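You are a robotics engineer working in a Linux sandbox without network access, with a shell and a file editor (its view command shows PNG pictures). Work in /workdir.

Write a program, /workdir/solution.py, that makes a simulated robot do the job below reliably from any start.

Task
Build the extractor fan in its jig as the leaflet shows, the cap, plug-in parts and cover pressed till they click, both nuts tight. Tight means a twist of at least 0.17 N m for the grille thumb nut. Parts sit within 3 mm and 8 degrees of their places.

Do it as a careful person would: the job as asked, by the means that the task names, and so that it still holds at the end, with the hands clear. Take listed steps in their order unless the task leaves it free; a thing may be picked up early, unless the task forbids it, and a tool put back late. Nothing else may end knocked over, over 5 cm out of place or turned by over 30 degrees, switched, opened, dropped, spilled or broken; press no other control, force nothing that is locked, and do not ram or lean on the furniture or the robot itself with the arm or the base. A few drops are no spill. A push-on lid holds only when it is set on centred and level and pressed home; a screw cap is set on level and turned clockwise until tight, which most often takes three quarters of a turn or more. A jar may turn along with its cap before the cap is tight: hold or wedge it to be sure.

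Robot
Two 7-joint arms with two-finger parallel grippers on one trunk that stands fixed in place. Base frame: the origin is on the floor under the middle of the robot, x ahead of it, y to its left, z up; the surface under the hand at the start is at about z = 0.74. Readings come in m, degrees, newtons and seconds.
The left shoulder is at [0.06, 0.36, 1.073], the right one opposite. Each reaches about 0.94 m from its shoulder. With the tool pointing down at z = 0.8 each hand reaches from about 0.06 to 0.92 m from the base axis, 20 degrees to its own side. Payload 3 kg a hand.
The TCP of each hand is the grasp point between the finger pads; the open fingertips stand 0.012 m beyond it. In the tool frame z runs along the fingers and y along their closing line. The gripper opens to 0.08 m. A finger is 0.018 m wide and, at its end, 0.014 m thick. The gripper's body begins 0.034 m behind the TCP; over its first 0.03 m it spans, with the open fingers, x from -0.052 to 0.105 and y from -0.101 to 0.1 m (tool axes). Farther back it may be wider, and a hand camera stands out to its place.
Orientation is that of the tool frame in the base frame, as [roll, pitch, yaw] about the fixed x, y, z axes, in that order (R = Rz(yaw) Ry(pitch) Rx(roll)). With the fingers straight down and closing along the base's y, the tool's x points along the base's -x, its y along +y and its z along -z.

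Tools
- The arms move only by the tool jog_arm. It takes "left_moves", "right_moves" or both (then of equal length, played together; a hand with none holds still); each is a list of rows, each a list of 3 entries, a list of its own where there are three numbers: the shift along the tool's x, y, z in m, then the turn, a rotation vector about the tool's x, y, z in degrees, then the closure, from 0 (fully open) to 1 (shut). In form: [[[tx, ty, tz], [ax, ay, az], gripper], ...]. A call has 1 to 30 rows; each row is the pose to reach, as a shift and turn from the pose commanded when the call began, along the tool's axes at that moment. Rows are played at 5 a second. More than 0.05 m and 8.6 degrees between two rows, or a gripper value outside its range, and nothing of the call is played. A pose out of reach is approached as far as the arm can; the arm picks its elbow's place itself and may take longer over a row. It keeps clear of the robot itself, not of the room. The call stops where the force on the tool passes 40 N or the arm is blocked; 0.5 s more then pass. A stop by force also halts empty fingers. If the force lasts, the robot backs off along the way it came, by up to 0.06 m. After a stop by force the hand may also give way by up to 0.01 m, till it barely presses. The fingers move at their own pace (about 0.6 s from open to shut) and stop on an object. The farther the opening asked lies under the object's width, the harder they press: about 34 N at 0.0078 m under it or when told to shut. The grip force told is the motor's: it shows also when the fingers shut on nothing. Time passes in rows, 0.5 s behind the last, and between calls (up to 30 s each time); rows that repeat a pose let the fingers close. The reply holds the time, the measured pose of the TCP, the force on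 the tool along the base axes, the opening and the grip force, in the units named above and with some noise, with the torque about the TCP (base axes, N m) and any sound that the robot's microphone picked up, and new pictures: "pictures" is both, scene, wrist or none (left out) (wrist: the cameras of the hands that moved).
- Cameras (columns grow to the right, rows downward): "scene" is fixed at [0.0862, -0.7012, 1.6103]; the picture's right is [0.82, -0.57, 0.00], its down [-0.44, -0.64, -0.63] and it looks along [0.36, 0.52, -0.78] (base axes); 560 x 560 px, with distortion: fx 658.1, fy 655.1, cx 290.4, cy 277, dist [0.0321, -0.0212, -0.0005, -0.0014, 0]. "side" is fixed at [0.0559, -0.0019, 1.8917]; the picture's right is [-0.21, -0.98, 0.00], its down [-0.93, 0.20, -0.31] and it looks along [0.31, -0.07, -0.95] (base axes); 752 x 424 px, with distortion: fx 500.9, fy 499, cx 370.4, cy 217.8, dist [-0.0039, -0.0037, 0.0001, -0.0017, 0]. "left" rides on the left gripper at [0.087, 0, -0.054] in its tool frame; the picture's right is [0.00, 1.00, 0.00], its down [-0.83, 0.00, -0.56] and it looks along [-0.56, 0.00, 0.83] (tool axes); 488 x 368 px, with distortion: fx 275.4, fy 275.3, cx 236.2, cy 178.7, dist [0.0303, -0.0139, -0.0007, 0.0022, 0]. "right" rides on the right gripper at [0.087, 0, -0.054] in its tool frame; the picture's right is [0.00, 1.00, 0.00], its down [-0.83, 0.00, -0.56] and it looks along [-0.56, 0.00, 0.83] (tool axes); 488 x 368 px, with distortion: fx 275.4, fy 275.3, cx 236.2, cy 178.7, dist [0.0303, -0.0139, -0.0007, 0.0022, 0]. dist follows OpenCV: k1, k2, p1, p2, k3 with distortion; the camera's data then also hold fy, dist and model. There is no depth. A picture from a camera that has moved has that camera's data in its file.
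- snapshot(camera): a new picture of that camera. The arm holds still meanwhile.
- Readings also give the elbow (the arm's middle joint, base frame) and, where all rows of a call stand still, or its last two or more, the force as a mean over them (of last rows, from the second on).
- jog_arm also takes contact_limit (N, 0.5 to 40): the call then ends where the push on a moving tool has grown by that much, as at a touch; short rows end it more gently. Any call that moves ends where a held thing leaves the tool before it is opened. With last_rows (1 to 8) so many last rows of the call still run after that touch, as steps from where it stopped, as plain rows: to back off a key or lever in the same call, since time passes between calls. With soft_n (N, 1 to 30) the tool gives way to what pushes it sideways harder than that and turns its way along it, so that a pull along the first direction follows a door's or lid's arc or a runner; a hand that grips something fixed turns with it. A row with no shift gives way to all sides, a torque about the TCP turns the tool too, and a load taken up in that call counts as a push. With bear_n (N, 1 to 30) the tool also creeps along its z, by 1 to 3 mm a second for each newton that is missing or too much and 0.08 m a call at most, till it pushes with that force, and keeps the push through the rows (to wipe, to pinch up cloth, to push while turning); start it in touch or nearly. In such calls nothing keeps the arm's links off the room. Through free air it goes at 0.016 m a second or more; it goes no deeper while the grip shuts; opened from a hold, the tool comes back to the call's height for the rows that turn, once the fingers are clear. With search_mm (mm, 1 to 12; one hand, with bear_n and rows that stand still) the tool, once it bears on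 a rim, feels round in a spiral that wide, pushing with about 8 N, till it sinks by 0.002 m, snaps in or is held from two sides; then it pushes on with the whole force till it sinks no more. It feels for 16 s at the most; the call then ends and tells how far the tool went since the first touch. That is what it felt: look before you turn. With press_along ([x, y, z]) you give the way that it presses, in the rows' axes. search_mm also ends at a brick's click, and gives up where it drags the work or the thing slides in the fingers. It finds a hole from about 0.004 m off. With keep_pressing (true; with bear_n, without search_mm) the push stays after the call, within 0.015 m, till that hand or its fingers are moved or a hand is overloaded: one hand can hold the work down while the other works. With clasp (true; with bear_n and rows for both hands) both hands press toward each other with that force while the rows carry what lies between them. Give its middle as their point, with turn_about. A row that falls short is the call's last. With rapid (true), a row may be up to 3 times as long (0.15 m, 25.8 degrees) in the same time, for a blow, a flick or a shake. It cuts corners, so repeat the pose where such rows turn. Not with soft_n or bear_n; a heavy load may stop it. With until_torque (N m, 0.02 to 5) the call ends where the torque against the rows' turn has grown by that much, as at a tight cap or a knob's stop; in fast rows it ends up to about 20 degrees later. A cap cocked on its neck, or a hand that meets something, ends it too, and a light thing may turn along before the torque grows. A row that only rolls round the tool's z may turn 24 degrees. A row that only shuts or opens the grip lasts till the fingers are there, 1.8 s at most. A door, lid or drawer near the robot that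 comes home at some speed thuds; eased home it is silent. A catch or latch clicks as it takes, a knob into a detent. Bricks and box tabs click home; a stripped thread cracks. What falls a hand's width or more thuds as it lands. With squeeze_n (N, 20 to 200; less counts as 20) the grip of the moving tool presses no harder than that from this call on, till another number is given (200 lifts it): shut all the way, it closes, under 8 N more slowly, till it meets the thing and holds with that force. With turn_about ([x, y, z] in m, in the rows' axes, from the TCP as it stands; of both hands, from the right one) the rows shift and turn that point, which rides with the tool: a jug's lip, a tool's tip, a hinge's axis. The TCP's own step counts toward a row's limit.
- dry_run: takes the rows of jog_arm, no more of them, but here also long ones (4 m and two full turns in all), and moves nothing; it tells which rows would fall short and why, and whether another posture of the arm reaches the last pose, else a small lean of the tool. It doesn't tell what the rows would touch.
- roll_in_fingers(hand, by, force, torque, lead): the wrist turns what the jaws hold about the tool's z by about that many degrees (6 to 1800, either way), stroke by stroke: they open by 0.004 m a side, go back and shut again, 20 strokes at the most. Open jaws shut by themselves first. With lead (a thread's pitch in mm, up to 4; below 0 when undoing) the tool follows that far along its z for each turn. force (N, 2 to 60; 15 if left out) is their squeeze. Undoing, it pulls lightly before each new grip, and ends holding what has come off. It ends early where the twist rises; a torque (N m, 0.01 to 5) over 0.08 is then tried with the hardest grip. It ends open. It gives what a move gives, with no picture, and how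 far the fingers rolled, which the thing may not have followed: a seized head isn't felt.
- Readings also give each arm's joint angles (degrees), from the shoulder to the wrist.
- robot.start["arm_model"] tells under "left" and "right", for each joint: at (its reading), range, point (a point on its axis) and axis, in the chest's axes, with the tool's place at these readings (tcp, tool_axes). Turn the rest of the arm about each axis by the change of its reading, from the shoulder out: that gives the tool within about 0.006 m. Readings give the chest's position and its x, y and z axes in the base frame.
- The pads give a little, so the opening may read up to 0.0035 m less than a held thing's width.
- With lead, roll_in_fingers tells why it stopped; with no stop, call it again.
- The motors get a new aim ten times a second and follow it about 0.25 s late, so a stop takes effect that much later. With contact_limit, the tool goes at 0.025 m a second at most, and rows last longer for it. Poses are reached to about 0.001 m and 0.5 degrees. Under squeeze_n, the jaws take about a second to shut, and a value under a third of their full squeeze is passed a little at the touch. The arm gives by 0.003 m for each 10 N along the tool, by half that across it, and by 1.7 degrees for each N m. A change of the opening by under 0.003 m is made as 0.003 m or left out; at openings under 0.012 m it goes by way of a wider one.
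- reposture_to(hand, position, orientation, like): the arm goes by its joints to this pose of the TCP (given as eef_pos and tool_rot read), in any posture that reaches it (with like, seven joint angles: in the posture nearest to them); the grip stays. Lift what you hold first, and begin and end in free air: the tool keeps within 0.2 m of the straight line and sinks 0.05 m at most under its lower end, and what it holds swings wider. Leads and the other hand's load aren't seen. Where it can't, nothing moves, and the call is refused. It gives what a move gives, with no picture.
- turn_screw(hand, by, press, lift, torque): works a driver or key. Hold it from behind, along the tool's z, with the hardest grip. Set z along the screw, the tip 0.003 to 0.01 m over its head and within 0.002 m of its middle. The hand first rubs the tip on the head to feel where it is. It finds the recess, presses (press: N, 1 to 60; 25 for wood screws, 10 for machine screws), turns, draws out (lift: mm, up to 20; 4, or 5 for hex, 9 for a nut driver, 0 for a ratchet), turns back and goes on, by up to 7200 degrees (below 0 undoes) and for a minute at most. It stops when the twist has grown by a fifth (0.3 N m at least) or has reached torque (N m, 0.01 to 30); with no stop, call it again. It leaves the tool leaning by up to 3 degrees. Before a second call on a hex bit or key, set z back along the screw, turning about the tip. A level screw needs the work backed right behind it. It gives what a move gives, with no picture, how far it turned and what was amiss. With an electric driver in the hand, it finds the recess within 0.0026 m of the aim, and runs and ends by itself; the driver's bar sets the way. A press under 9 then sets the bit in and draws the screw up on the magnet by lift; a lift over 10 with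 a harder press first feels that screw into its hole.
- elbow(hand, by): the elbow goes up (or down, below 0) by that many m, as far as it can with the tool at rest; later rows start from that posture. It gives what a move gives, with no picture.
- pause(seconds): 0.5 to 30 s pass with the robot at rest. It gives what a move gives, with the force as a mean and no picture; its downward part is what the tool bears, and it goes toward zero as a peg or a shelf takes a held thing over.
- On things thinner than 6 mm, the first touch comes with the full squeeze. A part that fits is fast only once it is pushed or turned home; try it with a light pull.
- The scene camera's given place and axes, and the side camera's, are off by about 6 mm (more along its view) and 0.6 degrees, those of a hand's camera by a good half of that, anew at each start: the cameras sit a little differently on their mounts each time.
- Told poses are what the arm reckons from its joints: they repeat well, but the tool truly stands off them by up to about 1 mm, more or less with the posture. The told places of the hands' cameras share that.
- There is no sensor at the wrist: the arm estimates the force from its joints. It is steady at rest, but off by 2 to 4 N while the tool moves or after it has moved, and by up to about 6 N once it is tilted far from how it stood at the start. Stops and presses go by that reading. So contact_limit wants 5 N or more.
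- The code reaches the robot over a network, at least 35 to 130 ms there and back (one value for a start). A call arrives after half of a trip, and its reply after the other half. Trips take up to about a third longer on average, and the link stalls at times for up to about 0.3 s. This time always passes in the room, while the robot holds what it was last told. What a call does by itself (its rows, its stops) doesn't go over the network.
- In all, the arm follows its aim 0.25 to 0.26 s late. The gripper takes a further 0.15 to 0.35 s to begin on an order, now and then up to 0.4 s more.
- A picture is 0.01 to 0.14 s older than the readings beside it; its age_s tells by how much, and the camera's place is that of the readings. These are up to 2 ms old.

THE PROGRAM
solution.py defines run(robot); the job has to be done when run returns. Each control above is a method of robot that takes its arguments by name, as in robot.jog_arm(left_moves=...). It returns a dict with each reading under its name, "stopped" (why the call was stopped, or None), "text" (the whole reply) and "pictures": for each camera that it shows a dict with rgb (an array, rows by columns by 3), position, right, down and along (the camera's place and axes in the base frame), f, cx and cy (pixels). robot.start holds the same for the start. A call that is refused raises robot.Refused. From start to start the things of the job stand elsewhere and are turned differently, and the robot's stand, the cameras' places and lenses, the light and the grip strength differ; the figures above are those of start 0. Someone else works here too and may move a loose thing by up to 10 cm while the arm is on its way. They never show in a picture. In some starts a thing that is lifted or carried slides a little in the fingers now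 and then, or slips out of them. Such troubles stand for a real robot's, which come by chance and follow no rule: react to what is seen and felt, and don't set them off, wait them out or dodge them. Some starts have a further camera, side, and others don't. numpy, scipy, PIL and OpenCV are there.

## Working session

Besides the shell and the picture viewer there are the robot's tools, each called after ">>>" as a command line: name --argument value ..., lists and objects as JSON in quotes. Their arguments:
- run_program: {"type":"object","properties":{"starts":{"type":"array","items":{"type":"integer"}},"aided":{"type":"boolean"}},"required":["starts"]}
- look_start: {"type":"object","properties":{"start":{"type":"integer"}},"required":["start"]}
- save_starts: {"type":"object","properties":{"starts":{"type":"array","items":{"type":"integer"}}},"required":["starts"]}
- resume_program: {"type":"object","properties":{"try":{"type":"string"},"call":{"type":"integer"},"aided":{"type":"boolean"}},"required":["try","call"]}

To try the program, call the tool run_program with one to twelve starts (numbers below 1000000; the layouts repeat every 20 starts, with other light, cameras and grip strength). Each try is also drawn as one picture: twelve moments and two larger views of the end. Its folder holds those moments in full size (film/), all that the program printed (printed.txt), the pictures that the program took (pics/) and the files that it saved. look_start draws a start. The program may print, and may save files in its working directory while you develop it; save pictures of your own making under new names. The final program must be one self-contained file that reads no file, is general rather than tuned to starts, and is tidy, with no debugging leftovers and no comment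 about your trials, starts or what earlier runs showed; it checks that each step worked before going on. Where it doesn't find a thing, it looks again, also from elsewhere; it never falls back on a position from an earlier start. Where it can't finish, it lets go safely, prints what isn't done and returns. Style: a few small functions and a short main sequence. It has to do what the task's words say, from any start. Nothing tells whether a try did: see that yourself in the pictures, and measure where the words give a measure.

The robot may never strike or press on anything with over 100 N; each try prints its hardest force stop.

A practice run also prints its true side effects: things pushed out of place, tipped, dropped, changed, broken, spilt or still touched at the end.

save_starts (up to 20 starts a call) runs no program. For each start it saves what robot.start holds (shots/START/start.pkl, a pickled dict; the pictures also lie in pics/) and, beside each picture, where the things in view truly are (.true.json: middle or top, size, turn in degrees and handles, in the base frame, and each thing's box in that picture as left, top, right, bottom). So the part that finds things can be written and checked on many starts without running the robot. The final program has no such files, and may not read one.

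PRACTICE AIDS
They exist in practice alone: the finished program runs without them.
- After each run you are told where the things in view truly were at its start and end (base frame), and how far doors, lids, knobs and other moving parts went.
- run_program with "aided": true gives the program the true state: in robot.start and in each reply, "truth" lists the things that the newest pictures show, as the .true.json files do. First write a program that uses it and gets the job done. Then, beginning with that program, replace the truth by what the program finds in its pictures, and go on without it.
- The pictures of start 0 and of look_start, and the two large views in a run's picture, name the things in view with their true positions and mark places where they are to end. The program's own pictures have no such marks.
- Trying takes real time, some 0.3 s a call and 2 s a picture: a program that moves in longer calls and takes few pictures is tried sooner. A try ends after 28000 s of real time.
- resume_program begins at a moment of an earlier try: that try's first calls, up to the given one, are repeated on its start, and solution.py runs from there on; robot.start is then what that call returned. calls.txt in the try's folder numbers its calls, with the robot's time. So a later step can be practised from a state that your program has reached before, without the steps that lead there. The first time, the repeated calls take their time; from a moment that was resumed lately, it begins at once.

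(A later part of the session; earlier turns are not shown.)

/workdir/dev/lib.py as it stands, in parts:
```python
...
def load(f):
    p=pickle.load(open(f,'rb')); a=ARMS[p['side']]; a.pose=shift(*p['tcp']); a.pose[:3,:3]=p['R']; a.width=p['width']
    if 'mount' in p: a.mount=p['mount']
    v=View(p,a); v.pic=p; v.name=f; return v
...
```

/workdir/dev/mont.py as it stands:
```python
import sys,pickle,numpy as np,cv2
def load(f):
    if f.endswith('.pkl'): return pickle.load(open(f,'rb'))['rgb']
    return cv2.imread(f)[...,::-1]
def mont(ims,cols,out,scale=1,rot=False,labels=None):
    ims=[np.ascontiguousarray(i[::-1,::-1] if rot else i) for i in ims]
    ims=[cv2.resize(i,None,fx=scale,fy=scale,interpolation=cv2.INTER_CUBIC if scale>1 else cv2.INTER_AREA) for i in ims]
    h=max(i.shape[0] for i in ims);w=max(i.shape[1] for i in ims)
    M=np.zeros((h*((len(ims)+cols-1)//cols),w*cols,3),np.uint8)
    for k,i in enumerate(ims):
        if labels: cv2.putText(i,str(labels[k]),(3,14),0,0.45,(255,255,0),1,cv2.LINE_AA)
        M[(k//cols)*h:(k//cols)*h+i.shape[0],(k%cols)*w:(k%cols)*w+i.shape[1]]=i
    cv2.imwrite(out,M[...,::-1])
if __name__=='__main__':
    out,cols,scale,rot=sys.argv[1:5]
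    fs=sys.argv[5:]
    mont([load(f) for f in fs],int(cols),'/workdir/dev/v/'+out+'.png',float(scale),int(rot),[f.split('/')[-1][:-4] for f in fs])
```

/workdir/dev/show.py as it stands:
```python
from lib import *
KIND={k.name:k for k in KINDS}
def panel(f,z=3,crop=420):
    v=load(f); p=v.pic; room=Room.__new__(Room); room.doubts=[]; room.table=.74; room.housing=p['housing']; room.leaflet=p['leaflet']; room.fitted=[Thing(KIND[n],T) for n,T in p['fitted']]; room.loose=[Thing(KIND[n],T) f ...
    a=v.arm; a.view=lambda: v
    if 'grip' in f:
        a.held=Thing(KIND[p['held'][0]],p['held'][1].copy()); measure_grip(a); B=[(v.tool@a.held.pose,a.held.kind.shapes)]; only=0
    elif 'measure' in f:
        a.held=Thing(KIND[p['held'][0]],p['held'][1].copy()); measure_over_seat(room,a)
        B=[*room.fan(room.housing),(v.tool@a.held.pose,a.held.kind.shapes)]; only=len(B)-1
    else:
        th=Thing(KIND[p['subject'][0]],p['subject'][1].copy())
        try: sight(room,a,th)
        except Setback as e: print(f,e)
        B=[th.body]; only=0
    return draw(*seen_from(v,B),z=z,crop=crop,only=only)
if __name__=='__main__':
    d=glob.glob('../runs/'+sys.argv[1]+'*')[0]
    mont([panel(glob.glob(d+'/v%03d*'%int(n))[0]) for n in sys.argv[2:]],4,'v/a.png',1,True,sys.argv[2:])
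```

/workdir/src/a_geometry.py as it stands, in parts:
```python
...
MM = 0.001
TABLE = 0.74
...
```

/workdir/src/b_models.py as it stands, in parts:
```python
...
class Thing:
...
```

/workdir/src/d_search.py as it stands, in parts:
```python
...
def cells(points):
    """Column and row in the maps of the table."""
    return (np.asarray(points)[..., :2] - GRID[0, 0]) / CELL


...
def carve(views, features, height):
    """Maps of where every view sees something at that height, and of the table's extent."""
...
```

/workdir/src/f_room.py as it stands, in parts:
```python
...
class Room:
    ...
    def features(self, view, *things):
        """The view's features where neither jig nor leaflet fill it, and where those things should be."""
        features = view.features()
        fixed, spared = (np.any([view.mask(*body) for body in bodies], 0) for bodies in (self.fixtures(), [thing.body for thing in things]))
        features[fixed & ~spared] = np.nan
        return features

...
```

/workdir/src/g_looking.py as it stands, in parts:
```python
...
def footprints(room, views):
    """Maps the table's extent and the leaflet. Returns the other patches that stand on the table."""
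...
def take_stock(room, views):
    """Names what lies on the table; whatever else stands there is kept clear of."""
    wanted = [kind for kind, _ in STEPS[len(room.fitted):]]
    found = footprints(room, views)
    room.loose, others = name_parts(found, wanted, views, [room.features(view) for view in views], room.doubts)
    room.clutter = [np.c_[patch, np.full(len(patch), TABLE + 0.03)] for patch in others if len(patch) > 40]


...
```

```bash
cd /workdir && cat src/h_handling.py src/i_fitting.py dev/wrap.py
```

```text
# ---------------------------------------------------------------- handling parts on the table

SLACK = 10 * MM  # by so much the fingers open wider than the part that they go round


def fitting_plans(room, thing, seat):
    """Grasps from straight above with which an upright thing can go to its seat."""
    height, width = MM * np.array(thing.kind.grip)
    return [Plan(arm, thing.pose @ tool((0, 0, height), turn), width + SLACK, [room.housing @ seat @ tool((0, 0, height), spin)], -0.02 * rank)
            for (rank, spin), arm, turn in product(enumerate(thing.kind.spins), room.arms, range(0, 360, 15))
            if not thing.kind.period or (spin - turn) % thing.kind.period == 0]


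def span(thing, T):
    """The width of as much of the thing as stands between fingers at T."""
    points = carry(thing.pose, thing.kind.points)
    between = points[:, 2] >= min(T[2, 3] - 12 * MM, points[:, 2].max())
    return np.ptp(carry(inv(T), points[between])[:, 1])


def tipping_plans(room, thing):
    """Grasps that lean toward the top end of a thing, so that the hand can swing it a quarter turn up."""
    top = thing.pose[:3, 2]
    lying = abs(top[2]) < 0.5
    lead = 21 * MM if lying and thing.kind.size[2] > 0.02 else 16.5 * MM
    plans = []
    for end in [top] if lying else [sign * thing.pose[:3, axis] for sign in (1, -1) for axis in (0, 1)]:
        foot = thing.middle - end * np.ptp(carry(thing.pose, thing.kind.points) @ end) / 2
        T = tool([*(foot + lead * end)[:2], max(TABLE + 16.5 * MM, foot[2] + 5 * MM)], heading(-end), -30)
        plans += [Plan(arm, T, span(thing, T) + SLACK) for arm in room.arms]
    return plans


def shifting_plans(room, thing, cramped):
    """Grasps with which the thing can be carried elsewhere as it lies. Cramped ones may be askew, high or off its middle."""
    kind = thing.kind
    tips = TABLE + MM * (kind.grip[0] - 12 if thing.upright else 2.5)
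    yaw = heading(thing.pose[:, 0 if abs(thing.pose[2, 2]) > 0.5 else 2])
    square = 90 if kind.lettered or kind is COVER else 15 if abs(thing.pose[2, 2]) > 0.5 else 180
    variants = product((0, -8, 8, -16, 16, -24, 24), (0, 3 * MM), MM * np.array([0, -4, 4, -7, 7])) if cramped else [(0, 0, 0)]
    plans = []
    for (skew, rise, aside), pitch, turn in product(variants, (0, 10, -10, 20, -20, 30, -30, 45), range(0, 360, square)):
        if square > 15 or not skew:
            T = tool(thing.middle, yaw + turn + skew, pitch) @ shift(x=aside, z=-5 * MM)
            T[2, 3] += tips + rise - carry(T, box(18, 0, 12))[:, 2].min()
            bonus = -abs(pitch) / 600 - abs(skew) / 100 - 20 * (rise + abs(aside))
            plans += [Plan(arm, T, span(thing, T) + SLACK, (), bonus) for arm in room.arms if span(thing, T) < 0.06]
    return plans


def sliding_plan(room, thing):
    """A way to draw a flat thing by its top, with shut fingers, to where there is more room."""
    points, relief = carry(thing.pose, thing.kind.points), room.relief(thing)
    space, taken = room.space(relief), grown(relief, 1) > 0
    moves = [carry(pose(yaw=yaw), [length, 0, 0]) for yaw in range(0, 360, 15) for length in (0.03, 0.06, 0.1, 0.14)]
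    moves = [m for m in moves if not taken[paint(np.zeros(taken.shape, "u1"), np.r_[points, points + m], 1) > 0].any()]
    top = [*thing.middle[:2], points[:, 2].max() + 12 * MM]
    for move in sorted(moves, key=lambda m: -value_at(space, thing.middle + m))[:30 * (np.ptp(points, axis=0).argmin() == 2)]:
        plans = [Plan(arm, tool(top, yaw, pitch), 0, [tool(top + move, yaw, pitch)], -abs(pitch) / 30)
                 for pitch, yaw, arm in product((0, 10, -10), range(0, 360, 10), room.arms)]
        plan = room.choose(plans, thing, move)
        if plan:
            return plan
    return None


def approach(room, plan, thing):
    """Hovers over the planned grasp and measures the thing. Returns the grasp as it now lies, and the view."""
    grip = inv(thing.pose) @ plan.at
    plan.arm.opening = plan.opening
    room.tried.append(plan)
    room.travel(plan.arm, shift(z=HOVER) @ plan.at)
    view = sight(room, plan.arm, thing)
    return thing.pose @ grip, view


def take(room, arm, thing, grasp, to_fit=False):
    """Goes down to the grasp from over it and shuts the fingers on the thing. To be fitted, it must be of just the right width."""
    kind, width = thing.kind, span(thing, grasp)
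    low, high = MM * (kind.grip[1] + np.array([-2.5, 2.5])) if to_fit else (min(width, *kind.size) - 4 * MM, width + 4 * MM)
    arm.go(shift(z=0.025) @ grasp)
    if arm.feel(grasp, 0.005):
        raise Setback(f"the hand met something on its way to the {kind.name}")
    arm.set_fingers(0)
    if not low < arm.width < high:
        arm.set_fingers(width + SLACK)
        room.doubts.append(thing)
        raise Setback(f"the fingers missed the {kind.name}")
    arm.held, arm.pitch = Thing(kind, inv(arm.pose) @ thing.pose), pitch_of(grasp)
    arm.held.pose[1, 3] -= arm.held.middle[1]
    room.loose.remove(thing)
    room.tried.clear()
    measure_grip(arm)


def let_go(arm, slack=SLACK):
    arm.held = None
    arm.set_fingers(arm.width + slack)


def set_down(room, arm, pitch, ways=()):
    """Puts the held thing on a free spot, with the hand pitched so. Returns it as it then rests.

    If it is still to be tipped, the spot should leave room for that, whichever of the ways it proves to lie.
    """
    held, rate, plans = arm.held, room.judge(), []
    rest = resting(held.kind, tool(pitch=pitch) @ held.pose, np.zeros(2)).pose
    hand = rest @ inv(held.pose)
    hand[2, 3] += TABLE + MM - carry(hand, hand_points(arm.width + SLACK))[:, 2].min(initial=TABLE + MM)
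    for (rank, spot), yaw in product(enumerate(room.free_spots(arm)), range(0, 360, 30)):
        there = pose([*spot, 0], yaw=yaw)
        thing, plan = Thing(held.kind, there @ rest), Plan(arm, there @ hand, arm.width + SLACK)
        if rate(plan):
            prospects = [max(map(rate, tipping_plans(room, rolled(lie_flat(thing), way)))) for way in ways]
            plans.append(plan._replace(bonus=np.mean(np.sqrt(prospects or [0])) * 3 - rank / 600))
    plan = room.choose(plans)
    if not plan:
        raise Setback(f"there is no room to put the {held.kind.name} down")
    room.travel(arm, shift(z=0.015) @ plan.at)
    arm.feel(shift(z=-5 * MM) @ plan.at, 0.002)
    thing = lie_flat(Thing(held.kind, arm.pose @ held.pose))
    let_go(arm)
    arm.go(shift(z=0.03) @ arm.aim @ shift(z=-0.015), 0.015)
    room.loose.append(thing)
    return thing


def lie_flat(thing):
    """The thing as it comes to rest from a slight tilt."""
    up = max((sign * thing.pose[:3, axis] for sign in (1, -1) for axis in range(3)), key=lambda v: v[2])
    level = nudged(thing.pose, np.r_[0, 0, 0, np.cross(up, [0, 0, 1]) * np.degrees(1)])
    return resting(thing.kind, level, Thing(thing.kind, level).middle)


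def slide(plan, thing, touch):
    """Bears lightly on the thing's top and draws it over the table."""
    arm, move = plan.arm, (plan.then[0] - plan.at)[:3, 3]
    arm.go(shift(z=0.01) @ touch)
    arm.feel(shift(z=-4 * MM) @ touch, 0.003)
    arm.play(arm.path(shift(*move) @ arm.aim, 0.007), bear_n=8, press_along=(-arm.aim[2, :3]).tolist())
    arm.ease_off()
    thing.pose = shift(*(arm.pose - touch)[:2, 3]) @ thing.pose
    arm.go(shift(z=0.03) @ arm.aim, 0.015)


def upset(plan, grasp):
    """True if the near look has changed the grasp so much that it must be planned anew."""
    return norm(rotation_vector(grasp @ inv(plan.at))) > 15 or norm((grasp - plan.at)[:3, 3]) > 0.012


def way_aside(room, thing):
    """A plan by which the thing, as it lies, can be carried or else drawn out of a narrow place."""
    return (room.choose(shifting_plans(room, thing, False), thing) or room.choose(shifting_plans(room, thing, True), thing)
            or sliding_plan(room, thing))


def move_aside(room, plan, thing, ways):
    """Takes the thing to where there is more room. Returns it as it then rests."""
    if not plan:
        room.doubts.append(thing)
        raise Setback(f"no hand gets at the {thing.kind.name}")
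    grasp, _ = approach(room, plan, thing)
    if upset(plan, grasp):
        return thing
    if not plan.opening:
        slide(plan, thing, grasp)
        return thing
    take(room, plan.arm, thing, grasp)
    return set_down(room, plan.arm, plan.arm.pitch, [way for way in ways if not rolled(thing, way).upright])


def clear_round_jig(room):
    """While the fan is still low, moves aside the parts that it would later shield from the hands."""
    for thing in list(room.loose):
        later = copy(room)
        later.loose, later.fitted = [], [Thing(*step) for step in takewhile(lambda step: step[0] is not thing.kind, STEPS)]
        if not any(map(later.judge(), shifting_plans(room, thing, False))):
            plan = room.choose(shifting_plans(room, thing, False), thing)
            if plan:
                move_aside(room, plan, thing, thing.kind.ways)


def fetch(room, thing, seat):
    """Gets the thing upright into a hand. Returns that arm and the thing's pose once fitted, in the housing's frame."""
    kind = thing.kind
    ways = kind.ways  # those that may still bring its lettered end to its top
    for _ in range(14):
        for way in sorted(ways, key=lambda way: rolled(thing, way).inverted):
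            trial = rolled(thing, way)
            plan = room.choose(fitting_plans(room, trial, seat) if trial.upright else tipping_plans(room, trial), thing)
            if plan:
                break
        else:
            thing = move_aside(room, way_aside(room, thing), thing, ways)
            continue
        thing.pose, ways = trial.pose, [(other - way) % 360 for other in ways]
        grasp, view = approach(room, plan, thing)
        if upset(plan, grasp):
            ways = kind.ways
        elif kind.lettered and not thing.inverted and not lettering(view, thing) > 1:
            ways = [other for other in ways if other] or kind.ways
        else:
            take(room, plan.arm, thing, grasp, thing.upright)
            if thing.upright:
                return plan.arm, inv(room.housing) @ plan.then[0] @ inv(grasp) @ thing.pose
            thing, ways = set_down(room, plan.arm, 52, [0] * thing.inverted), kind.ways
    raise Setback(f"the {kind.name} could not be stood upright")


# ---------------------------------------------------------------- fitting parts

def on_both_studs(room, arm, fitted):
    """False if an ear of the held grille has gone down beside its stud."""
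    measure_over_seat(room, arm)
    misses = carry(arm.pose @ arm.held.pose - room.housing @ fitted, MM * np.outer(EARS, [1, 0, 0]))
    return norm(misses[:, :2], axis=1).max() < 5 * MM


def set_in(room, arm, fitted):
    """Lowers the held part into its seat and pushes it in."""
    kind = arm.held.kind

    def goal(height):
        return shift(z=height * MM) @ room.housing @ fitted @ inv(arm.held.pose)

    def entered():
        return arm.pose[2, 3] < goal(kind.entry - 5)[2, 3]

    room.travel(arm, goal(kind.entry + 12))
    for attempt in range(3):
        measure_over_seat(room, arm)
        arm.go(goal(kind.entry + 5), 0.004)
        arm.clicked = False
        arm.feel(goal(-4), 0.003)
        if not entered():
            arm.search(max(kind.push, 10))
        arm.bear(kind.push)
        if kind.lettered and not arm.clicked and attempt:
            arm.shove()
        went_in = arm.clicked or entered() and not kind.lettered  # a block that tips over on the rim sinks too
        arm.ease_off()
        if went_in and (kind is not GRILLE or on_both_studs(room, arm, fitted)):
            return
        arm.go(goal(kind.entry + 12), 0.005)
    raise Setback(f"the {kind.name} would not go in")


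def press_home(room, arm, thing):
    """Presses on a part's top with the fingertips, and gauges its height with them."""
    kind = thing.kind
    touch = tool(carry(room.housing @ thing.pose, [0, 0, kind.size[2] + 12 * MM]), yaw_of(arm.aim))
    arm.go(shift(z=max(touch[2, 3] + 0.012 - arm.aim[2, 3], 0.02)) @ arm.aim, 0.015)
    arm.set_fingers(kind.bore * MM)
    if arm.width > (kind.bore + 3) * MM:
        raise Stuck(f"the {kind.name} stands far too high")
    arm.go(shift(z=0.01) @ touch, 0.015)
    arm.feel(shift(z=-4 * MM) @ touch, 0.003)
    arm.bear(kind.push)
    if kind.push > 20 and (arm.pose - touch)[2, 3] > 1.5 * MM or kind.clicks and not arm.clicked:
        arm.shove()
    gap = (arm.pose - touch)[2, 3]
    arm.ease_off()
    arm.go(shift(z=0.02) @ touch, 0.015)
    if gap < -3 * MM:
        raise Setback(f"the {kind.name} is not in its place")
    if gap > 3 * MM:
        raise Stuck(f"the {kind.name} stands {gap / MM:.0f} mm too high")


def tighten(arm):
    """Screws the nut down. Where the fingers slip on it first, the torque asked for is eased."""
    arm.held = None
    for torque in (0.25, 0.25, 0.25, 0.22, 0.2, 0.185):
        arm.take_in(arm.robot.roll_in_fingers(hand=arm.side, by=1800, force=15, torque=torque, lead=1.0))
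        arm.aim, arm.opening = arm.pose, arm.width
        if "torque asked for" in str(arm.reply["stopped"]):
            return
    raise Stuck("a thumb nut did not come tight")


def fit_part(room, kind, seat):
    near = [thing for thing in room.loose if thing.kind is kind]
    if not near:
        raise Setback(f"the {kind.name} was not found")
    arm, fitted = fetch(room, min(near, key=lambda thing: norm(thing.middle - (room.housing @ seat)[:3, 3])), seat)
    set_in(room, arm, fitted)
    if kind is NUT:
        tighten(arm)
    else:
        let_go(arm, 5 * MM if kind.lettered else 8 * MM)
    thing = Thing(kind, fitted)
    press_home(room, arm, thing)
    room.fitted.append(thing)


def free_hands(room):
    """Takes the hands clear, and puts down whatever they still hold."""
    for arm in room.arms:
        room.park(arm)
    for arm in room.arms:
        if arm.held:
            set_down(room, arm, arm.pitch)
            room.park(arm)


def persist(room, step, *arguments):
    """Does a step. After a setback it frees the hands, looks the table over and tries again."""
    for attempt in range(10):
        try:
            if attempt and step is not first_survey:
                free_hands(room)
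                survey(room)
            return step(room, *arguments)
        except Setback as setback:
            print(f"Trying again: {setback}.")
            last = setback
    raise Stuck(last)


def run(robot):
    room = Room(robot)
    try:
        persist(room, first_survey)
        persist(room, clear_round_jig)
        for kind, seat in STEPS:
            persist(room, fit_part, kind, seat)
    except (Stuck, robot.Refused) as reason:
        print(f"Stopped: {reason}. Not fitted: {', '.join(kind.name for kind, _ in STEPS[len(room.fitted):])}.")
    with suppress(Setback, robot.Refused):
        free_hands(room)


# ======== development wrapper (logging only) ========
import sys as _sys, pickle as _pickle, time as _time, traceback as _tb
_LOG = open('log.txt', 'w')
np.set_printoptions(precision=2, suppress=True, linewidth=250)
_S = {'n': 0, 'truth': None, 'clock': 0, 'like': []}
_NAMES = {'motor': 'fan motor', 'impeller': 'fan impeller', 'spacer': 'grille spacer', 'grille': 'fan grille', 'thumb nut': 'grille thumb nut'}
def log(*a): print('%6.1f' % _S['clock'], *a, file=_LOG); _LOG.flush()
def _extra(r):
    skip = ('left_', 'right_', 'chest', 'clock', 'truth', 'pictures', 'left joints', 'right joints', 'stops so far')
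    return ' | '.join(l for l in r['text'].split('\n') if not l.startswith(skip))[:260]
def _who():
    f, names = _sys._getframe(2), []
    while f:
        n = f.f_code.co_name
        if not n.startswith(('_', '<')) and n not in ('play', 'run', 'persist', 'fit_part', 'travel'): names.append(n)
        f = f.f_back
    return '<'.join(names[:3])
_take_in = Arm.take_in
def _ti(self, reply):
    _S['clock'] = reply['clock']; s = self.side
    if 'truth' in reply and reply.get('pictures'): _S['truth'] = reply['truth']
    log('   .', s[0], '%-28s' % _who(), np.round(np.array(reply[s + '_eef_pos']) * 1000, 1), reply[s + '_tool_rot'], 'w%.1f' % (reply[s + '_width'] * 1000), 'F', reply[s + '_ft_force'], 'miss', np.round((np.array(reply[s + '_eef_pos']) - self.aim[:3, 3]) * 1000, 1), 'q', np.round(reply[s + '_joint angles']).astype(int), _extra(reply))
    return _take_in(self, reply)
Arm.take_in = _ti
_view = Arm.view
def _v(self):
    v = _view(self); _S['n'] += 1; room = _S['room']
    d = dict(self.reply['pictures'][self.side], tcp=v.tool[:3, 3], R=v.tool[:3, :3], width=self.width, side=self.side, truth=self.reply.get('truth'), mount=self.mount,
             housing=room.housing, leaflet=room.leaflet, held=self.held and (self.held.kind.name, self.held.pose.copy()),
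             loose=[(t.kind.name, t.pose.copy()) for t in room.loose], fitted=[(t.kind.name, t.pose) for t in room.fitted], subject=_S.get('subject'))
    _pickle.dump(d, open('v%03d_%s.pkl' % (_S['n'], _sys._getframe(1).f_code.co_name), 'wb'))
    return v
Arm.view = _v
_reaches = Arm.reaches
def _r(self, goals):
    dr = self.robot.dry_run; _S['dry'] = 'refused'
    def spy(**k):
        r = dr(**k); _S['dry'] = r['text'][:200].replace('\n', ' | '); return r
    self.robot.dry_run = spy
    try: ok = _reaches(self, goals)
    finally: self.robot.dry_run = dr
    goal = goals[0]
    if not ok: log('DRY no', self.side, goal[:3, 3] * 1000, 'twist %.0f pitch %.0f ease %.2f' % (self.twist(goal), np.degrees(np.arcsin(goal[2, 0])), self.ease(goal)), _S['dry'])
    return ok
Arm.reaches = _r
def _err(thing, T=None):
    c = [t for t in _S['truth'] or [] if t['name'] == _NAMES.get(thing.kind.name, thing.kind.name)]
    if not c: return ''
    m = Thing(thing.kind, thing.pose if T is None else T @ thing.pose).middle
    t = min(c, key=lambda t: norm(m - t['centre']))
    return 'err %s yaw %s tilt %s' % (np.round((m - t['centre']) * 1000, 1), t['yaw'], t['tilt'])
_fo = fit_outlines
def fit_outlines(scenes, spread, *a):
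    x, hits = _fo(scenes, spread, *a); _S['fit'] = (x * np.tile([1e3, 1e3, 1e3, 1, 1, 1], len(x) // 6), np.round(hits, 2)); _S.get('fits', []).append(round(hits[0], 2)); return x, hits
_settled = settled
def settled(*a):
    r = _settled(*a); _S['like'].append(round(r[1], 2)); return r
_sight = sight
def sight(room, arm, thing):
    _S['fits'] = []; _S['like'] = []; before = thing.middle; _S['subject'] = (thing.kind.name, thing.pose.copy())
    try: return _sight(room, arm, thing)
    finally: log('SIGHT v%03d' % _S['n'], thing.kind.name, 'like %.2f n %d' % (_S['like'][0], len(_S['like'])), 'hits', np.array(_S['fits']).reshape(-1, 5).max(1)[:2], 'up %.0f' % thing.pose[2, 2], 'moved', (thing.middle - before)[:2] * 1000, _err(thing))
_bf = best_fit
def best_fit(*a):
    x, h = _bf(*a); _S['best'] = (x * np.tile([1e3, 1e3, 1e3, 1, 1, 1], len(x) // 6), round(h, 2)); return x, h
_mos = measure_over_seat
def measure_over_seat(room, arm):
    r = _mos(room, arm); x, h = _S['best']
    log('HAND v%03d' % _S['n'], arm.held.kind.name, 'housing', _S['fit'][0][[0, 1, 2, 5]], 'held', x, 'hits', _S['fit'][1][0], h, _err(arm.held, arm.pose)); return r
_mg = measure_grip
def measure_grip(arm):
    r = _mg(arm); x, h = _S['best']
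    log('GRIP v%03d' % _S['n'], arm.held.kind.name, x[[0, 1, 5]], 'hit', h, _err(arm.held, arm.pose)); return r
_let = lettering
def lettering(view, thing):
    r = _let(view, thing); log('LETTER v%03d' % _S['n'], thing.kind.name, 'up %.0f' % thing.pose[2, 2], '%.3f' % r); return r
_cal = calibrate
def calibrate(room, arm, views):
    try: _cal(room, arm, views)
    finally: log('CAL', arm.side, len(views), _S['fit'], room.housing[:3, 3] * 1000)
_ts = take_stock
def take_stock(room, views):
    _ts(room, views); log('STOCK', len(room.loose), 'clutter', [np.round(c.mean(0)[:2], 2).tolist() for c in room.clutter], [(t.kind.name, *np.round(t.middle[:2], 3).tolist(), int(t.upright)) for t in room.loose])
_choose = Room.choose
def _c(self, plans, *a):
    p = _choose(self, plans, *a)
    log('PLAN', _sys._getframe(1).f_code.co_name, len(plans), p and '%s %s twist %.0f pitch %.0f ease %.2f' % (p.arm.side, p.at[:3, 3] * 1000, p.arm.twist(p.at), np.degrees(np.arcsin(p.at[2, 0])), p.arm.ease(p.at)), p and 'bonus %.2f' % p.bonus, '' if not p or not p.then else 'then ease %.2f twist %.0f' % (p.arm.ease(p.then[0]), p.arm.twist(p.then[0])))
    return p
Room.choose = _c
_fp = fit_part
def fit_part(room, kind, seat):
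    log('PART', kind.name)
    try: _fp(room, kind, seat)
    except (Setback, Stuck) as e: log('SETBACK', type(e).__name__, e); raise
_ph = press_home
def press_home(room, arm, thing, *a):
    try: return _ph(room, arm, thing, *a)
    finally: log('HOME', thing.kind.name, 'clicked', arm.clicked)
_init = Room.__init__
def _i(self, robot): _init(self, robot); _S['room'] = self
Room.__init__ = _i
_run = run
def run(robot):
    try: _run(robot)
    except Exception: log('CRASH', _tb.format_exc()); raise
    log('END', len(_S['room'].fitted))
```

```bash
cd /workdir && grep -E "STOCK|SETBACK|CAL" runs/031_start152/log.txt | cut -c1-520 | head -12; cat runs/031_start152/printed.txt | head -20; cat dev/d23.py; cat dev/d20.py
```

```text
  59.0 CAL right 12 (array([ 1.44, -5.69,  0.  ,  0.  ,  0.  ,  0.1 ,  1.28, -1.09,  8.  ,  0.2 ,  0.1 ,  0.12]), array([0.94, 0.  ])) [544.44 -50.69 813.  ]
  59.0 CAL left 12 (array([  1.59,   0.6 ,   0.  ,   0.  ,   0.  ,  -0.02,   4.37,  -0.58, -10.49,   0.19,   0.08,  -0.22]), array([0.95, 0.  ])) [546.03 -50.1  813.  ]
  91.0 CAL left 18 (array([-0.24,  0.35,  0.  ,  0.  ,  0.  , -0.06, -1.32, -0.22, -0.12,  0.01,  0.17,  0.07]), array([0.93, 0.  ])) [545.79 -49.74 813.  ]
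 124.2 CAL right 18 (array([-1.22, -0.8 ,  0.  ,  0.  ,  0.  , -0.  , -0.45, -0.9 , -0.21, -0.12,  0.06,  0.05]), array([0.92, 0.  ])) [544.57 -50.54 813.  ]
 124.2 STOCK 12 clutter [[0.66, -0.02], [0.98, 0.27]] [('grille', 0.619, 0.243, 1), ('wiring cover', 0.724, -0.269, 1), ('impeller', 0.455, 0.273, 1), ('motor', 0.458, 0.115, 1), ('terminal block', 0.479, -0.239, 0), ('timer module', 0.398, -0.02, 0), ('damp sensor', 0.414, -0.235, 0), ('thumb nut', 0.436, -0.386, 1), ('thumb nut', 0.552, -0.218, 1), ('spacer', 0.633, -0.452, 1), ('capacitor', 0.356, -0.263, 1), ('spacer', 0.476, -0.303, 1)]
 150.0 SETBACK Setback the motor is not where it was
 213.2 STOCK 12 clutter [[0.65, -0.02]] [('grille', 0.619, 0.243, 1), ('wiring cover', 0.724, -0.269, 1), ('impeller', 0.455, 0.274, 1), ('motor', 0.493, 0.165, 1), ('terminal block', 0.479, -0.239, 0), ('timer module', 0.398, -0.019, 0), ('damp sensor', 0.414, -0.235, 0), ('thumb nut', 0.436, -0.386, 1), ('thumb nut', 0.552, -0.218, 1), ('spacer', 0.633, -0.452, 1), ('capacitor', 0.356, -0.264, 1), ('spacer', 0.477, -0.304, 1)]
 342.9 SETBACK Setback the shaft cap was not found
 405.6 STOCK 10 clutter [[0.97, 0.29], [0.66, -0.02]] [('grille', 0.619, 0.243, 1), ('wiring cover', 0.724, -0.269, 1), ('terminal block', 0.479, -0.239, 0), ('timer module', 0.397, -0.019, 0), ('damp sensor', 0.414, -0.235, 0), ('thumb nut', 0.552, -0.218, 1), ('thumb nut', 0.436, -0.387, 1), ('capacitor', 0.356, -0.264, 1), ('spacer', 0.632, -0.452, 1), ('spacer', 0.476, -0.304, 1)]
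 405.6 SETBACK Setback the shaft cap was not found
 479.0 STOCK 10 clutter [[0.66, -0.02]] [('grille', 0.619, 0.243, 1), ('wiring cover', 0.724, -0.269, 1), ('timer module', 0.398, -0.019, 0), ('terminal block', 0.479, -0.239, 0), ('damp sensor', 0.414, -0.235, 0), ('thumb nut', 0.552, -0.218, 1), ('thumb nut', 0.436, -0.386, 1), ('spacer', 0.634, -0.453, 1), ('capacitor', 0.356, -0.263, 1), ('spacer', 0.476, -0.303, 1)]
 479.0 SETBACK Setback the shaft cap was not found
Trying again: the motor is not where it was.
Trying again: the shaft cap was not found.
Trying again: the shaft cap was not found.
Trying again: the shaft cap was not found.
Trying again: the shaft cap was not found.
Trying again: the shaft cap was not found.
Trying again: the shaft cap was not found.
Trying again: the shaft cap was not found.
Trying again: the shaft cap was not found.
Trying again: the shaft cap was not found.
Trying again: the shaft cap was not found.
Stopped: the shaft cap was not found. Not fitted: shaft cap, damp sensor, timer module, terminal block, capacitor, wiring cover, spacer, spacer, grille, thumb nut, thumb nut.
from show import *
# d23.py run:start:first x y  -> crops of the 12 survey views round a place
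a=sys.argv[1].split(':'); P=np.array([float(sys.argv[2]),float(sys.argv[3]),0.75]); size=int(sys.argv[4]) if len(sys.argv)>4 else 120
d=glob.glob('../runs/%s*%s'%(a[0],a[1]))[0]; out=[]
for n in range(int(a[2]),int(a[2])+12):
    v=load(glob.glob(d+'/v%03d*'%n)[0]); c=v.pixels(P)
    im=cv2.getRectSubPix((255*(v.pic['rgb']/255.)**.7).astype('u1'),(size,size),tuple(map(float,c)))
    out.append(cv2.resize(im,(260,260),interpolation=cv2.INTER_CUBIC))
mont(out,6,'v/a.png',1,True,[str(k) for k in range(12)])
# survey + planner on survey-only runs (views vNNN_*)
from lib import *
import multiprocessing as mp
cv2.setNumThreads(1)
start=pickle.load(open('../shots/0/start.pkl','rb'))
Arm.reaches=lambda s,g:True; Room.make_way=lambda s,a:None; Room.park=lambda s,a:None
def check(room,T):
    out=[]
    for th in room.loose:
        c=min([t for t in T if t['name']==tname(th.kind)],key=lambda t:norm(th.middle[:2]-t['centre'][:2])); err=norm(th.middle[:2]-c['centre'][:2])*1e3
        ey=abs(wrap(heading(th.pose[:,1])-c['yaw'],90)) if th.kind.period and th.kind is not GRILLE else abs(wrap(heading(th.pose[:,0])-c['yaw']+45,90)) if th.kind is GRILLE else 0
        if err>4 or th.upright==th.kind.lettered or ey>8: out.append('!!%s err %.0f yaw %.0f up %d'%(th.kind.name,err,ey,th.upright))
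    L=[t for t in T if 'leaflet' in t['name']][0]
    d=carry(inv(room.leaflet),L['centre'])[:2]*1e3
    return 'n%d c%d leaflet %s %.1f'%(len(room.loose),len(room.clutter),d.round(),heading(room.leaflet[:,0])-L['yaw']-90),out
def build(d,k=0):
    F=sorted(glob.glob(d+'/v*_look_over.pkl')); F2=F[12*k:12*k+12]
    p=pickle.load(open(F[12],'rb')); room=Room(types.SimpleNamespace(start=start)); room.housing=p['housing']; room.table=(room.housing[2,3]-PLATE+TABLE)/2
    V=[load(f) for f in F2]; [load(f) for f in F[12:24]]
    take_stock(room,V); return room,V,truths(V)
def one(d):
    t0=time.time(); room,V,T=build(d,1); second=check(room,T)
    room,V,T=build(d); first=check(room,T); out=[]
    if len(sys.argv)>2:
      G=clear_round_jig.__globals__
      def fake(room,plan,th,ways): out.append('EARLY %s p%.0f'%(th.kind.name,pitch_of(plan.at)))
      G['move_aside']=fake; clear_round_jig(room)
      for kind,seat in STEPS:
        th=[t for t in room.loose if t.kind is kind]
        if th:
            th=th[0]
            if th.upright: r=[room.choose(fitting_plans(room,th,seat),th)]
            else: r=[room.choose(tipping_plans(room,rolled(th,w)),th) for w in (0,180)]
            if not all(r):
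                p=way_aside(room,th)
                out.append('%s:%s'%(kind.name.split()[0],p and '%s p%.0f %s'%('b%.2f'%(p.bonus+abs(pitch_of(p.at))/600) if p.opening else 'SLIDE %s'%((p.then[0]-p.at)[:2,3]*1e3).round(),pitch_of(p.at),p.arm.side[0])))
            room.loose.remove(th)
        room.fitted.append(Thing(kind,seat))
    return '%s %.0fs %s %s %s'%(d[17:],time.time()-t0,first,second,out)
if __name__=='__main__':
    with mp.Pool(2) as p:
        for r in p.imap(one,sorted(glob.glob('../runs/%s_start*'%sys.argv[1]))): print(r)
```

```bash
cd /workdir && grep -E "PART|SETBACK|SIGHT|GRIP|HOME|END" runs/031_start149/log.txt | cut -c1-190 | head -90
```

```text
 131.8 PART motor
 153.9 SIGHT v025 motor like 0.78 n 14 hits [0.84 0.84] up 1 moved [-0.67 -2.1 ] err [-0.1 -1.   0. ] yaw 67.0 tilt 0
 160.6 GRIP v026 motor [ 0.5  -0.46  0.  ] hit 0.69 err [-1.2 -0.8 -0. ] yaw 66.0 tilt 0
 187.3 HOME motor clicked False
 187.3 PART impeller
 192.1 SIGHT v028 impeller like 0.68 n 2 hits [0.98 0.95] up 1 moved [-0.48 -1.28] err [ 1.  -0.7 -0.4] yaw 171.0 tilt 0
 197.2 GRIP v029 impeller [ 0.03 -0.1   0.  ] hit 0.58 err [ 0.  -0.9 -0.4] yaw 171.0 tilt 0
 198.7 SETBACK Setback the impeller slipped out of the fingers
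 266.2 PART impeller
 284.5 SIGHT v042 impeller like 0.68 n 2 hits [0.9  0.88] up 1 moved [-0.88  0.28] err [ 0.9  0.8 -0.4] yaw 169.0 tilt 0
 289.6 GRIP v043 impeller [-0.17  0.09  0.  ] hit 0.68 err [ 1.   0.2 -0.4] yaw 164.0 tilt 0
 328.5 HOME impeller clicked False
 328.5 PART shaft cap
 344.8 SIGHT v045 shaft cap like 0.91 n 28 hits [1. 1.] up 1 moved [-0.65 -0.86] err [ 0.4 -0.7  0. ] yaw 61.0 tilt 0
 351.8 GRIP v046 shaft cap [0.03 0.05 0.  ] hit 0.8 err [ 0.1 -0.2  0. ] yaw 62.0 tilt 0
 366.2 SIGHT v047 shaft cap like 0.92 n 28 hits [1. 1.] up 1 moved [ 0.22 -0.25] err [ 0.6 -0.7  0. ] yaw 31.0 tilt 0
 373.2 GRIP v048 shaft cap [-0.32 -0.03  0.  ] hit 0.61 err [ 0.9 -0.9  0.1] yaw 31.0 tilt 0
 401.1 HOME shaft cap clicked True
 401.1 PART damp sensor
 407.8 SIGHT v050 damp sensor like 0.94 n 1 hits [0.98 1.  ] up -0 moved [-0.07  1.29] err [0.9 0.7 0. ] yaw -140.0 tilt 90
 411.0 SIGHT v051 damp sensor like 0.90 n 1 hits [1. 1.] up -0 moved [-0.19 -0.35] err [0.7 0.3 0. ] yaw -140.0 tilt 90
 416.1 GRIP v052 damp sensor [-0.4  -0.09 -0.51] hit 1.0 err [1.  0.6 0. ] yaw -3.0 tilt 90
 435.6 SIGHT v053 damp sensor like 0.77 n 1 hits [0.83 0.8 ] up -0 moved [-0.76  0.74] err [ 0.1 -0.2  0. ] yaw 150.0 tilt 90
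 440.7 GRIP v054 damp sensor [-0.96  0.   -0.04] hit 1.0 err [-0.7  0.1  0.5] yaw 13.0 tilt 90
 442.2 SETBACK Setback the damp sensor slipped out of the fingers
 502.8 PART damp sensor
 524.9 SIGHT v067 damp sensor like 0.81 n 1 hits [0.94 0.94] up 0 moved [ 1.73 -0.82] err [ 2.1 -1.   0. ] yaw 163.0 tilt 90
 528.3 SIGHT v068 damp sensor like 0.89 n 1 hits [1. 1.] up 0 moved [-0.95  0.38] err [ 1.2 -0.6  0. ] yaw 163.0 tilt 90
 533.8 GRIP v069 damp sensor [ 0.36 -0.09 -0.67] hit 0.93 err [ 0.9 -0.2 -0. ] yaw -12.0 tilt 90
 551.8 SIGHT v070 damp sensor like 0.77 n 1 hits [0.77 0.98] up -0 moved [ 0.69 -0.34] err [ 1.  -1.5  0. ] yaw 150.0 tilt 90
 556.7 GRIP v071 damp sensor [-1.1   0.   -0.08] hit 1.0 err [0.2 0.1 0.6] yaw -99.0 tilt 90
 575.5 SIGHT v072 damp sensor like 0.91 n 1 hits [1. 1.] up 1 moved [ 1.33 -0.64] err [ 0.6 -0.8  0. ] yaw 150.0 tilt 0
 580.6 GRIP v073 damp sensor [-0.21  0.05  0.13] hit 1.0 err [ 0.9 -0.8  0. ] yaw 150.0 tilt 0
 584.1 SETBACK Setback the damp sensor slipped out of the fingers
 639.5 PART damp sensor
 662.8 SIGHT v086 damp sensor like 0.94 n 1 hits [1. 1.] up 0 moved [-0.36 -0.1 ] err [0.7 0.1 0. ] yaw 161.0 tilt 90
 667.9 GRIP v087 damp sensor [-0.7   0.   -0.11] hit 0.6 err [0.2 0.2 0. ] yaw -51.0 tilt 90
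 686.3 SIGHT v088 damp sensor like 0.84 n 1 hits [0.7  0.73] up -0 moved [-1.01  0.29] err [-0.9  0.6  0. ] yaw 120.0 tilt 90
 691.2 GRIP v089 damp sensor [-1.03  0.   -0.06] hit 0.5 err [-0.4 -0.1  0.5] yaw 134.0 tilt 90
 704.9 SIGHT v090 damp sensor like 0.79 n 1 hits [0.72 0.72] up 1 moved [-0.13 -0.06] err [ 0.5 -0.3  0. ] yaw 119.0 tilt 0
 710.2 GRIP v091 damp sensor [-0.3   0.1   0.39] hit 0.94 err [ 0.7 -1.5  0. ] yaw 120.0 tilt 0
 713.9 SETBACK Setback the damp sensor slipped out of the fingers
 773.0 PART damp sensor
 787.7 SIGHT v104 damp sensor like 0.80 n 1 hits [1. 1.] up 0 moved [-0.63  1.22] err [0.  0.4 0. ] yaw -124.0 tilt 90
 793.0 GRIP v105 damp sensor [-1.26 -0.04  0.29] hit 0.87 err [-0.9 -0.4 -0.4] yaw -50.0 tilt 90
 808.1 SIGHT v106 damp sensor like 0.04 n 13 hits [1. 1.] up -0 moved [0.13 0.6 ] err [-0.7 -0.8  0. ] yaw -120.0 tilt 90
 817.7 SIGHT v107 damp sensor like 0.86 n 1 hits [0.75 1.  ] up 0 moved [0.51 0.84] err [-0.2  0.1  0. ] yaw -120.0 tilt 90
 819.8 SETBACK Setback the hand met something on its way to the damp sensor
 881.7 PART damp sensor
 906.0 SIGHT v120 damp sensor like 0.88 n 1 hits [1. 1.] up 0 moved [-0.37  0.51] err [0.  0.8 0. ] yaw -120.0 tilt 90
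 910.9 GRIP v121 damp sensor [-0.69  0.08  0.48] hit 0.9 err [ 0.6  1.2 -0. ] yaw 53.0 tilt 90
 929.1 SIGHT v122 damp sensor like 0.05 n 13 hits [1. 1.] up 0 moved [-1.14 -0.72] err [-0.3  0.3  0. ] yaw -120.0 tilt 90
 938.7 SIGHT v123 damp sensor like 0.90 n 1 hits [0.79 0.81] up -0 moved [-0.49  0.19] err [-0.8  0.5  0. ] yaw -120.0 tilt 90
 943.8 GRIP v124 damp sensor [-1.59  0.   -0.02] hit 1.0 err [0.1 1.6 0.8] yaw -17.0 tilt 90
 957.5 SIGHT v125 damp sensor like 0.90 n 1 hits [1. 1.] up 1 moved [0.17 0.35] err [0.6 1.7 0. ] yaw -120.0 tilt 0
 962.8 GRIP v126 damp sensor [-0.73  0.15  0.37] hit 1.0 err [0.6 1.6 0. ] yaw -120.0 tilt 0
 998.3 HOME damp sensor clicked True
 998.3 PART timer module
1012.5 SIGHT v128 timer module like 0.88 n 1 hits [0.7  0.69] up -0 moved [-0.54 -2.21] err [ 0.  -2.5  0. ] yaw -169.0 tilt 90
1021.2 SIGHT v129 timer module like 0.82 n 1 hits [0.72 0.72] up -0 moved [-1.03  2.13] err [-1.  -0.4  0. ] yaw -169.0 tilt 90
1023.5 SIGHT v130 timer module like 0.84 n 1 hits [0.73 0.73] up -0 moved [ 0.15 -0.19] err [-0.9 -0.6  0. ] yaw -169.0 tilt 90
1028.7 GRIP v131 timer module [-0.59 -0.01  0.11] hit 1.0 err [-0.3  0.2  0.2] yaw -169.0 tilt 90
1046.8 SIGHT v132 timer module like 0.90 n 1 hits [1. 1.] up 0 moved [ 1.11 -0.04] err [0.5 0.4 0. ] yaw -60.0 tilt 90
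1052.0 GRIP v133 timer module [-0.01  0.    0.27] hit 1.0 err [ 0.7 -0.1  0. ] yaw -60.0 tilt 90
1066.7 SIGHT v134 timer module like 0.90 n 1 hits [1. 1.] up 1 moved [-0.33 -0.36] err [-0.1 -0.7  0. ] yaw -30.0 tilt 0
1071.8 GRIP v135 timer module [ 0.18 -0.22 -0.57] hit 0.98 err [-0.3 -0.7  0. ] yaw -30.0 tilt 0
1102.9 HOME timer module clicked True
1102.9 PART terminal block
1108.7 SIGHT v137 terminal block like 0.73 n 1 hits [0.58 0.56] up 0 moved [-0.54  1.07] err [-0.4  0.8  0. ] yaw -25.0 tilt 90
1112.0 SIGHT v138 terminal block like 0.68 n 1 hits [0.59 0.59] up 0 moved [-0.19  0.27] err [-0.6  1.   0. ] yaw -25.0 tilt 90
1117.3 GRIP v139 terminal block [-0.15  0.   -0.03] hit 0.44 err [-0.6 -0.3 -0. ] yaw -25.0 tilt 90
1136.5 SIGHT v140 terminal block like 0.67 n 1 hits [1. 1.] up 0 moved [ 0.13 -1.27] err [-0.2 -1.2  0. ] yaw 0.0 tilt 90
1147.8 SIGHT v141 terminal block like 0.61 n 13 hits [0.61 0.61] up 0 moved [-0.41  0.8 ] err [-0.6 -0.4  0. ] yaw 0.0 tilt 90
1154.7 SIGHT v142 terminal block like 0.82 n 1 hits [0.69 0.69] up -0 moved [ 0.35 -2.02] err [-0.3 -2.5  0. ] yaw 0.0 tilt 90
1159.8 GRIP v143 terminal block [ 0.81  0.01 -1.33] hit 0.9 err [-0.4 -3.2 -0.4] yaw 0.0 tilt 90
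1174.6 SIGHT v144 terminal block like 0.92 n 1 hits [1. 1.] up 1 moved [ 0.88 -0.24] err [0.1 0.  0. ] yaw 0.0 tilt 0
1179.3 GRIP v145 terminal block [-0.23 -0.08 -1.04] hit 0.92 err [-0.5  0.2  0. ] yaw 0.0 tilt 0
1213.4 HOME terminal block clicked True
1213.4 PART capacitor
1213.4 SETBACK Setback no hand gets at the capacitor
1274.8 PART capacitor
1274.8 SETBACK Setback no hand gets at the capacitor
1342.7 PART capacitor
1364.5 SIGHT v171 capacitor like 0.14 n 15 hits [0.21 0.29] up 1 moved [0. 0.] err [-0.5 -3.   4.7] yaw 109.0 tilt 90
1364.5 SETBACK Setback the capacitor is not where it was
1428.0 PART capacitor
1447.2 SIGHT v184 capacitor like 0.01 n 15 hits [0.31 0.2 ] up 0 moved [1.2  5.45] err [0.  3.8 0. ] yaw 109.0 tilt 90
1447.2 SETBACK Setback no hand gets at the capacitor
1510.9 PART capacitor
1533.8 SIGHT v197 capacitor like 0.29 n 15 hits [0.26 0.33] up 0 moved [0.44 0.6 ] err [ 0.4 -1.1  0. ] yaw 109.0 tilt 90
```

```bash
cd /workdir/dev && OMP_NUM_THREADS=1 python d23.py 031:152:1 0.671 -0.018 100; cat lib.py show.py
```

```text
import sys,pickle,glob,types,time
for f in sorted(glob.glob('/workdir/src/[a-y]_*.py')): exec(compile(open(f).read(),f,'exec'))
from mont import mont
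np.set_printoptions(precision=2,suppress=True,linewidth=220)
ARMS={s:types.SimpleNamespace(mount=np.eye(4),side=s) for s in ('left','right')}
def load(f):
    p=pickle.load(open(f,'rb')); a=ARMS[p['side']]; a.pose=shift(*p['tcp']); a.pose[:3,:3]=p['R']; a.width=p['width']
    if 'mount' in p: a.mount=p['mount']
    v=View(p,a); v.pic=p; v.name=f; return v
def draw(view,bodies,z=3,crop=None,only=None):
    im=cv2.resize((255*(view.pic['rgb']/255.)**.65).astype('u1'),None,fx=z,fy=z,interpolation=cv2.INTER_CUBIC)
    m=outline_marks(view,bodies); at=mark_pixels(view,bodies,m); e,w=nearest_edges(view,at,m,2)
    for u,q,s in zip(at,e,w):
        cv2.circle(im,tuple(int(round(c)) for c in (u+.5)*z-.5),1 if z>2 else 0,(0,255,0) if norm(u-q)<1.2 and s>.2 else (255,0,0),-1)
    if crop:
        if only is not None: at=at[m[:,0]==only]
        c=((at.min(0)+at.max(0))/2*z).astype(int); im=cv2.getRectSubPix(im,(crop,crop),(float(c[0]),float(c[1])))
    return im
NAMES={'motor':'fan motor','impeller':'fan impeller','spacer':'grille spacer','grille':'fan grille','thumb nut':'grille thumb nut'}
def tname(k): return NAMES.get(k.name,k.name)
def truths(V):
    T={}
    for v in V:
        for t in v.pic['truth']: T[(t['name'],tuple(np.round(t['centre'],2)))]=t
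    return list(T.values())
from lib import *
KIND={k.name:k for k in KINDS}
def panel(f,z=3,crop=420):
    v=load(f); p=v.pic; room=Room.__new__(Room); room.doubts=[]; room.table=.74; room.housing=p['housing']; room.leaflet=p['leaflet']; room.fitted=[Thing(KIND[n],T) for n,T in p['fitted']]; room.loose=[Thing(KIND[n],T) for n,T in p['loose']]
    a=v.arm; a.view=lambda: v
    if 'grip' in f:
        a.held=Thing(KIND[p['held'][0]],p['held'][1].copy()); measure_grip(a); B=[(v.tool@a.held.pose,a.held.kind.shapes)]; only=0
    elif 'measure' in f:
        a.held=Thing(KIND[p['held'][0]],p['held'][1].copy()); measure_over_seat(room,a)
        B=[*room.fan(room.housing),(v.tool@a.held.pose,a.held.kind.shapes)]; only=len(B)-1
    else:
        th=Thing(KIND[p['subject'][0]],p['subject'][1].copy())
        try: sight(room,a,th)
        except Setback as e: print(f,e)
        B=[th.body]; only=0
    return draw(*seen_from(v,B),z=z,crop=crop,only=only)
if __name__=='__main__':
    d=glob.glob('../runs/'+sys.argv[1]+'*')[0]
    mont([panel(glob.glob(d+'/v%03d*'%int(n))[0]) for n in sys.argv[2:]],4,'v/a.png',1,True,sys.argv[2:])
```

View /workdir/dev/v/a.png

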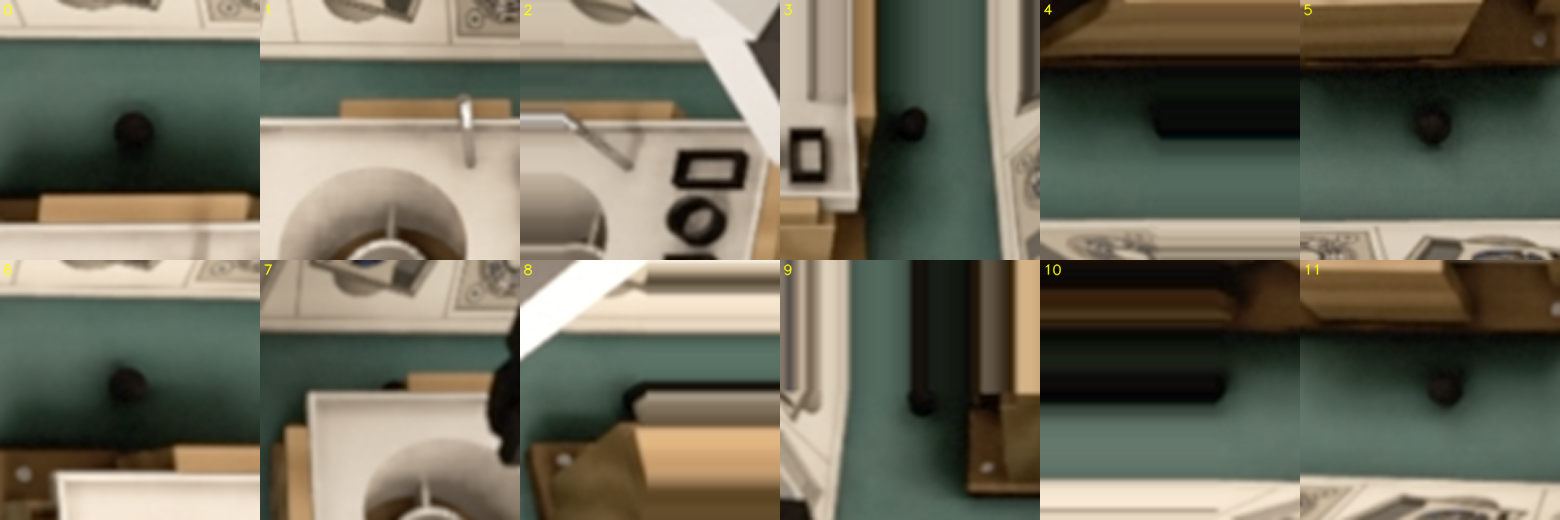

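```bash
cd /workdir/dev && cat > d35.py <<'E'
from show import *
# d35.py run:start:first [x y] -> solid map + patches of a survey
start=pickle.load(open('../shots/0/start.pkl','rb'))
def build(d,first):
    F=sorted(glob.glob(d+'/v*_look_over.pkl')); F2=[f for f in F if first<=int(f.split('/v')[-1][:3])<first+12]
    nxt=sorted(glob.glob(d+'/v%03d*'%max(first+12,25))) or [F2[-1]]
    p=pickle.load(open(nxt[0],'rb')); room=Room(types.SimpleNamespace(start=start)); room.housing=p['housing']
    room.fitted=[Thing(KIND[n],T) for n,T in pickle.load(open(F2[0],'rb'))['fitted']]
    V=[load(f) for f in F2]
    if first==1:
        for f in sorted(glob.glob(d+'/v*'))[24:60]: load(f)
    return room,V
if __name__=='__main__':
    out=[]
    for arg in sys.argv[3:]:
        a=arg.split(':'); d=glob.glob('../runs/%s*%s'%(a[0],a[1]))[0]
        room,V=build(d,int(a[2]))
        solid,ext=carve(V,[v.features() for v in V],TABLE+9*MM)
        im=np.dstack([solid*90]*3).astype('u1')
        found=footprints(room,V)
        for k,p in enumerate(found):
            c=cells(p).round().astype(int); im[c[:,1],c[:,0]]=np.random.RandomState(k).randint(120,255,3)
        take_stock(room,V)
        print(len(room.loose),[ (c.mean(0)[:2].round(3).tolist(),len(c)) for c in room.clutter])
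        c=cells([float(sys.argv[1]),float(sys.argv[2])])
        out.append(cv2.resize(cv2.getRectSubPix(im,(160,160),tuple(map(float,c.round()))),None,fx=3,fy=3,interpolation=cv2.INTER_NEAREST))
    mont(out,3,'v/a.png',1,True,sys.argv[3:])
E
ls ../runs/031_start152 | grep look_over | awk 'NR%12==1' | head -5; OMP_NUM_THREADS=1 python d35.py 0.671 -0.018 031:152:1 031:152:26 031:152:44
```

```text
v001_look_over.pkl
v026_look_over.pkl
v044_look_over.pkl
v056_look_over.pkl
v068_look_over.pkl
12 [([0.656, -0.022], 219), ([0.976, 0.27], 98)]
12 [([0.655, -0.024], 265)]
10 [([0.97, 0.291], 456), ([0.656, -0.023], 239)]
```

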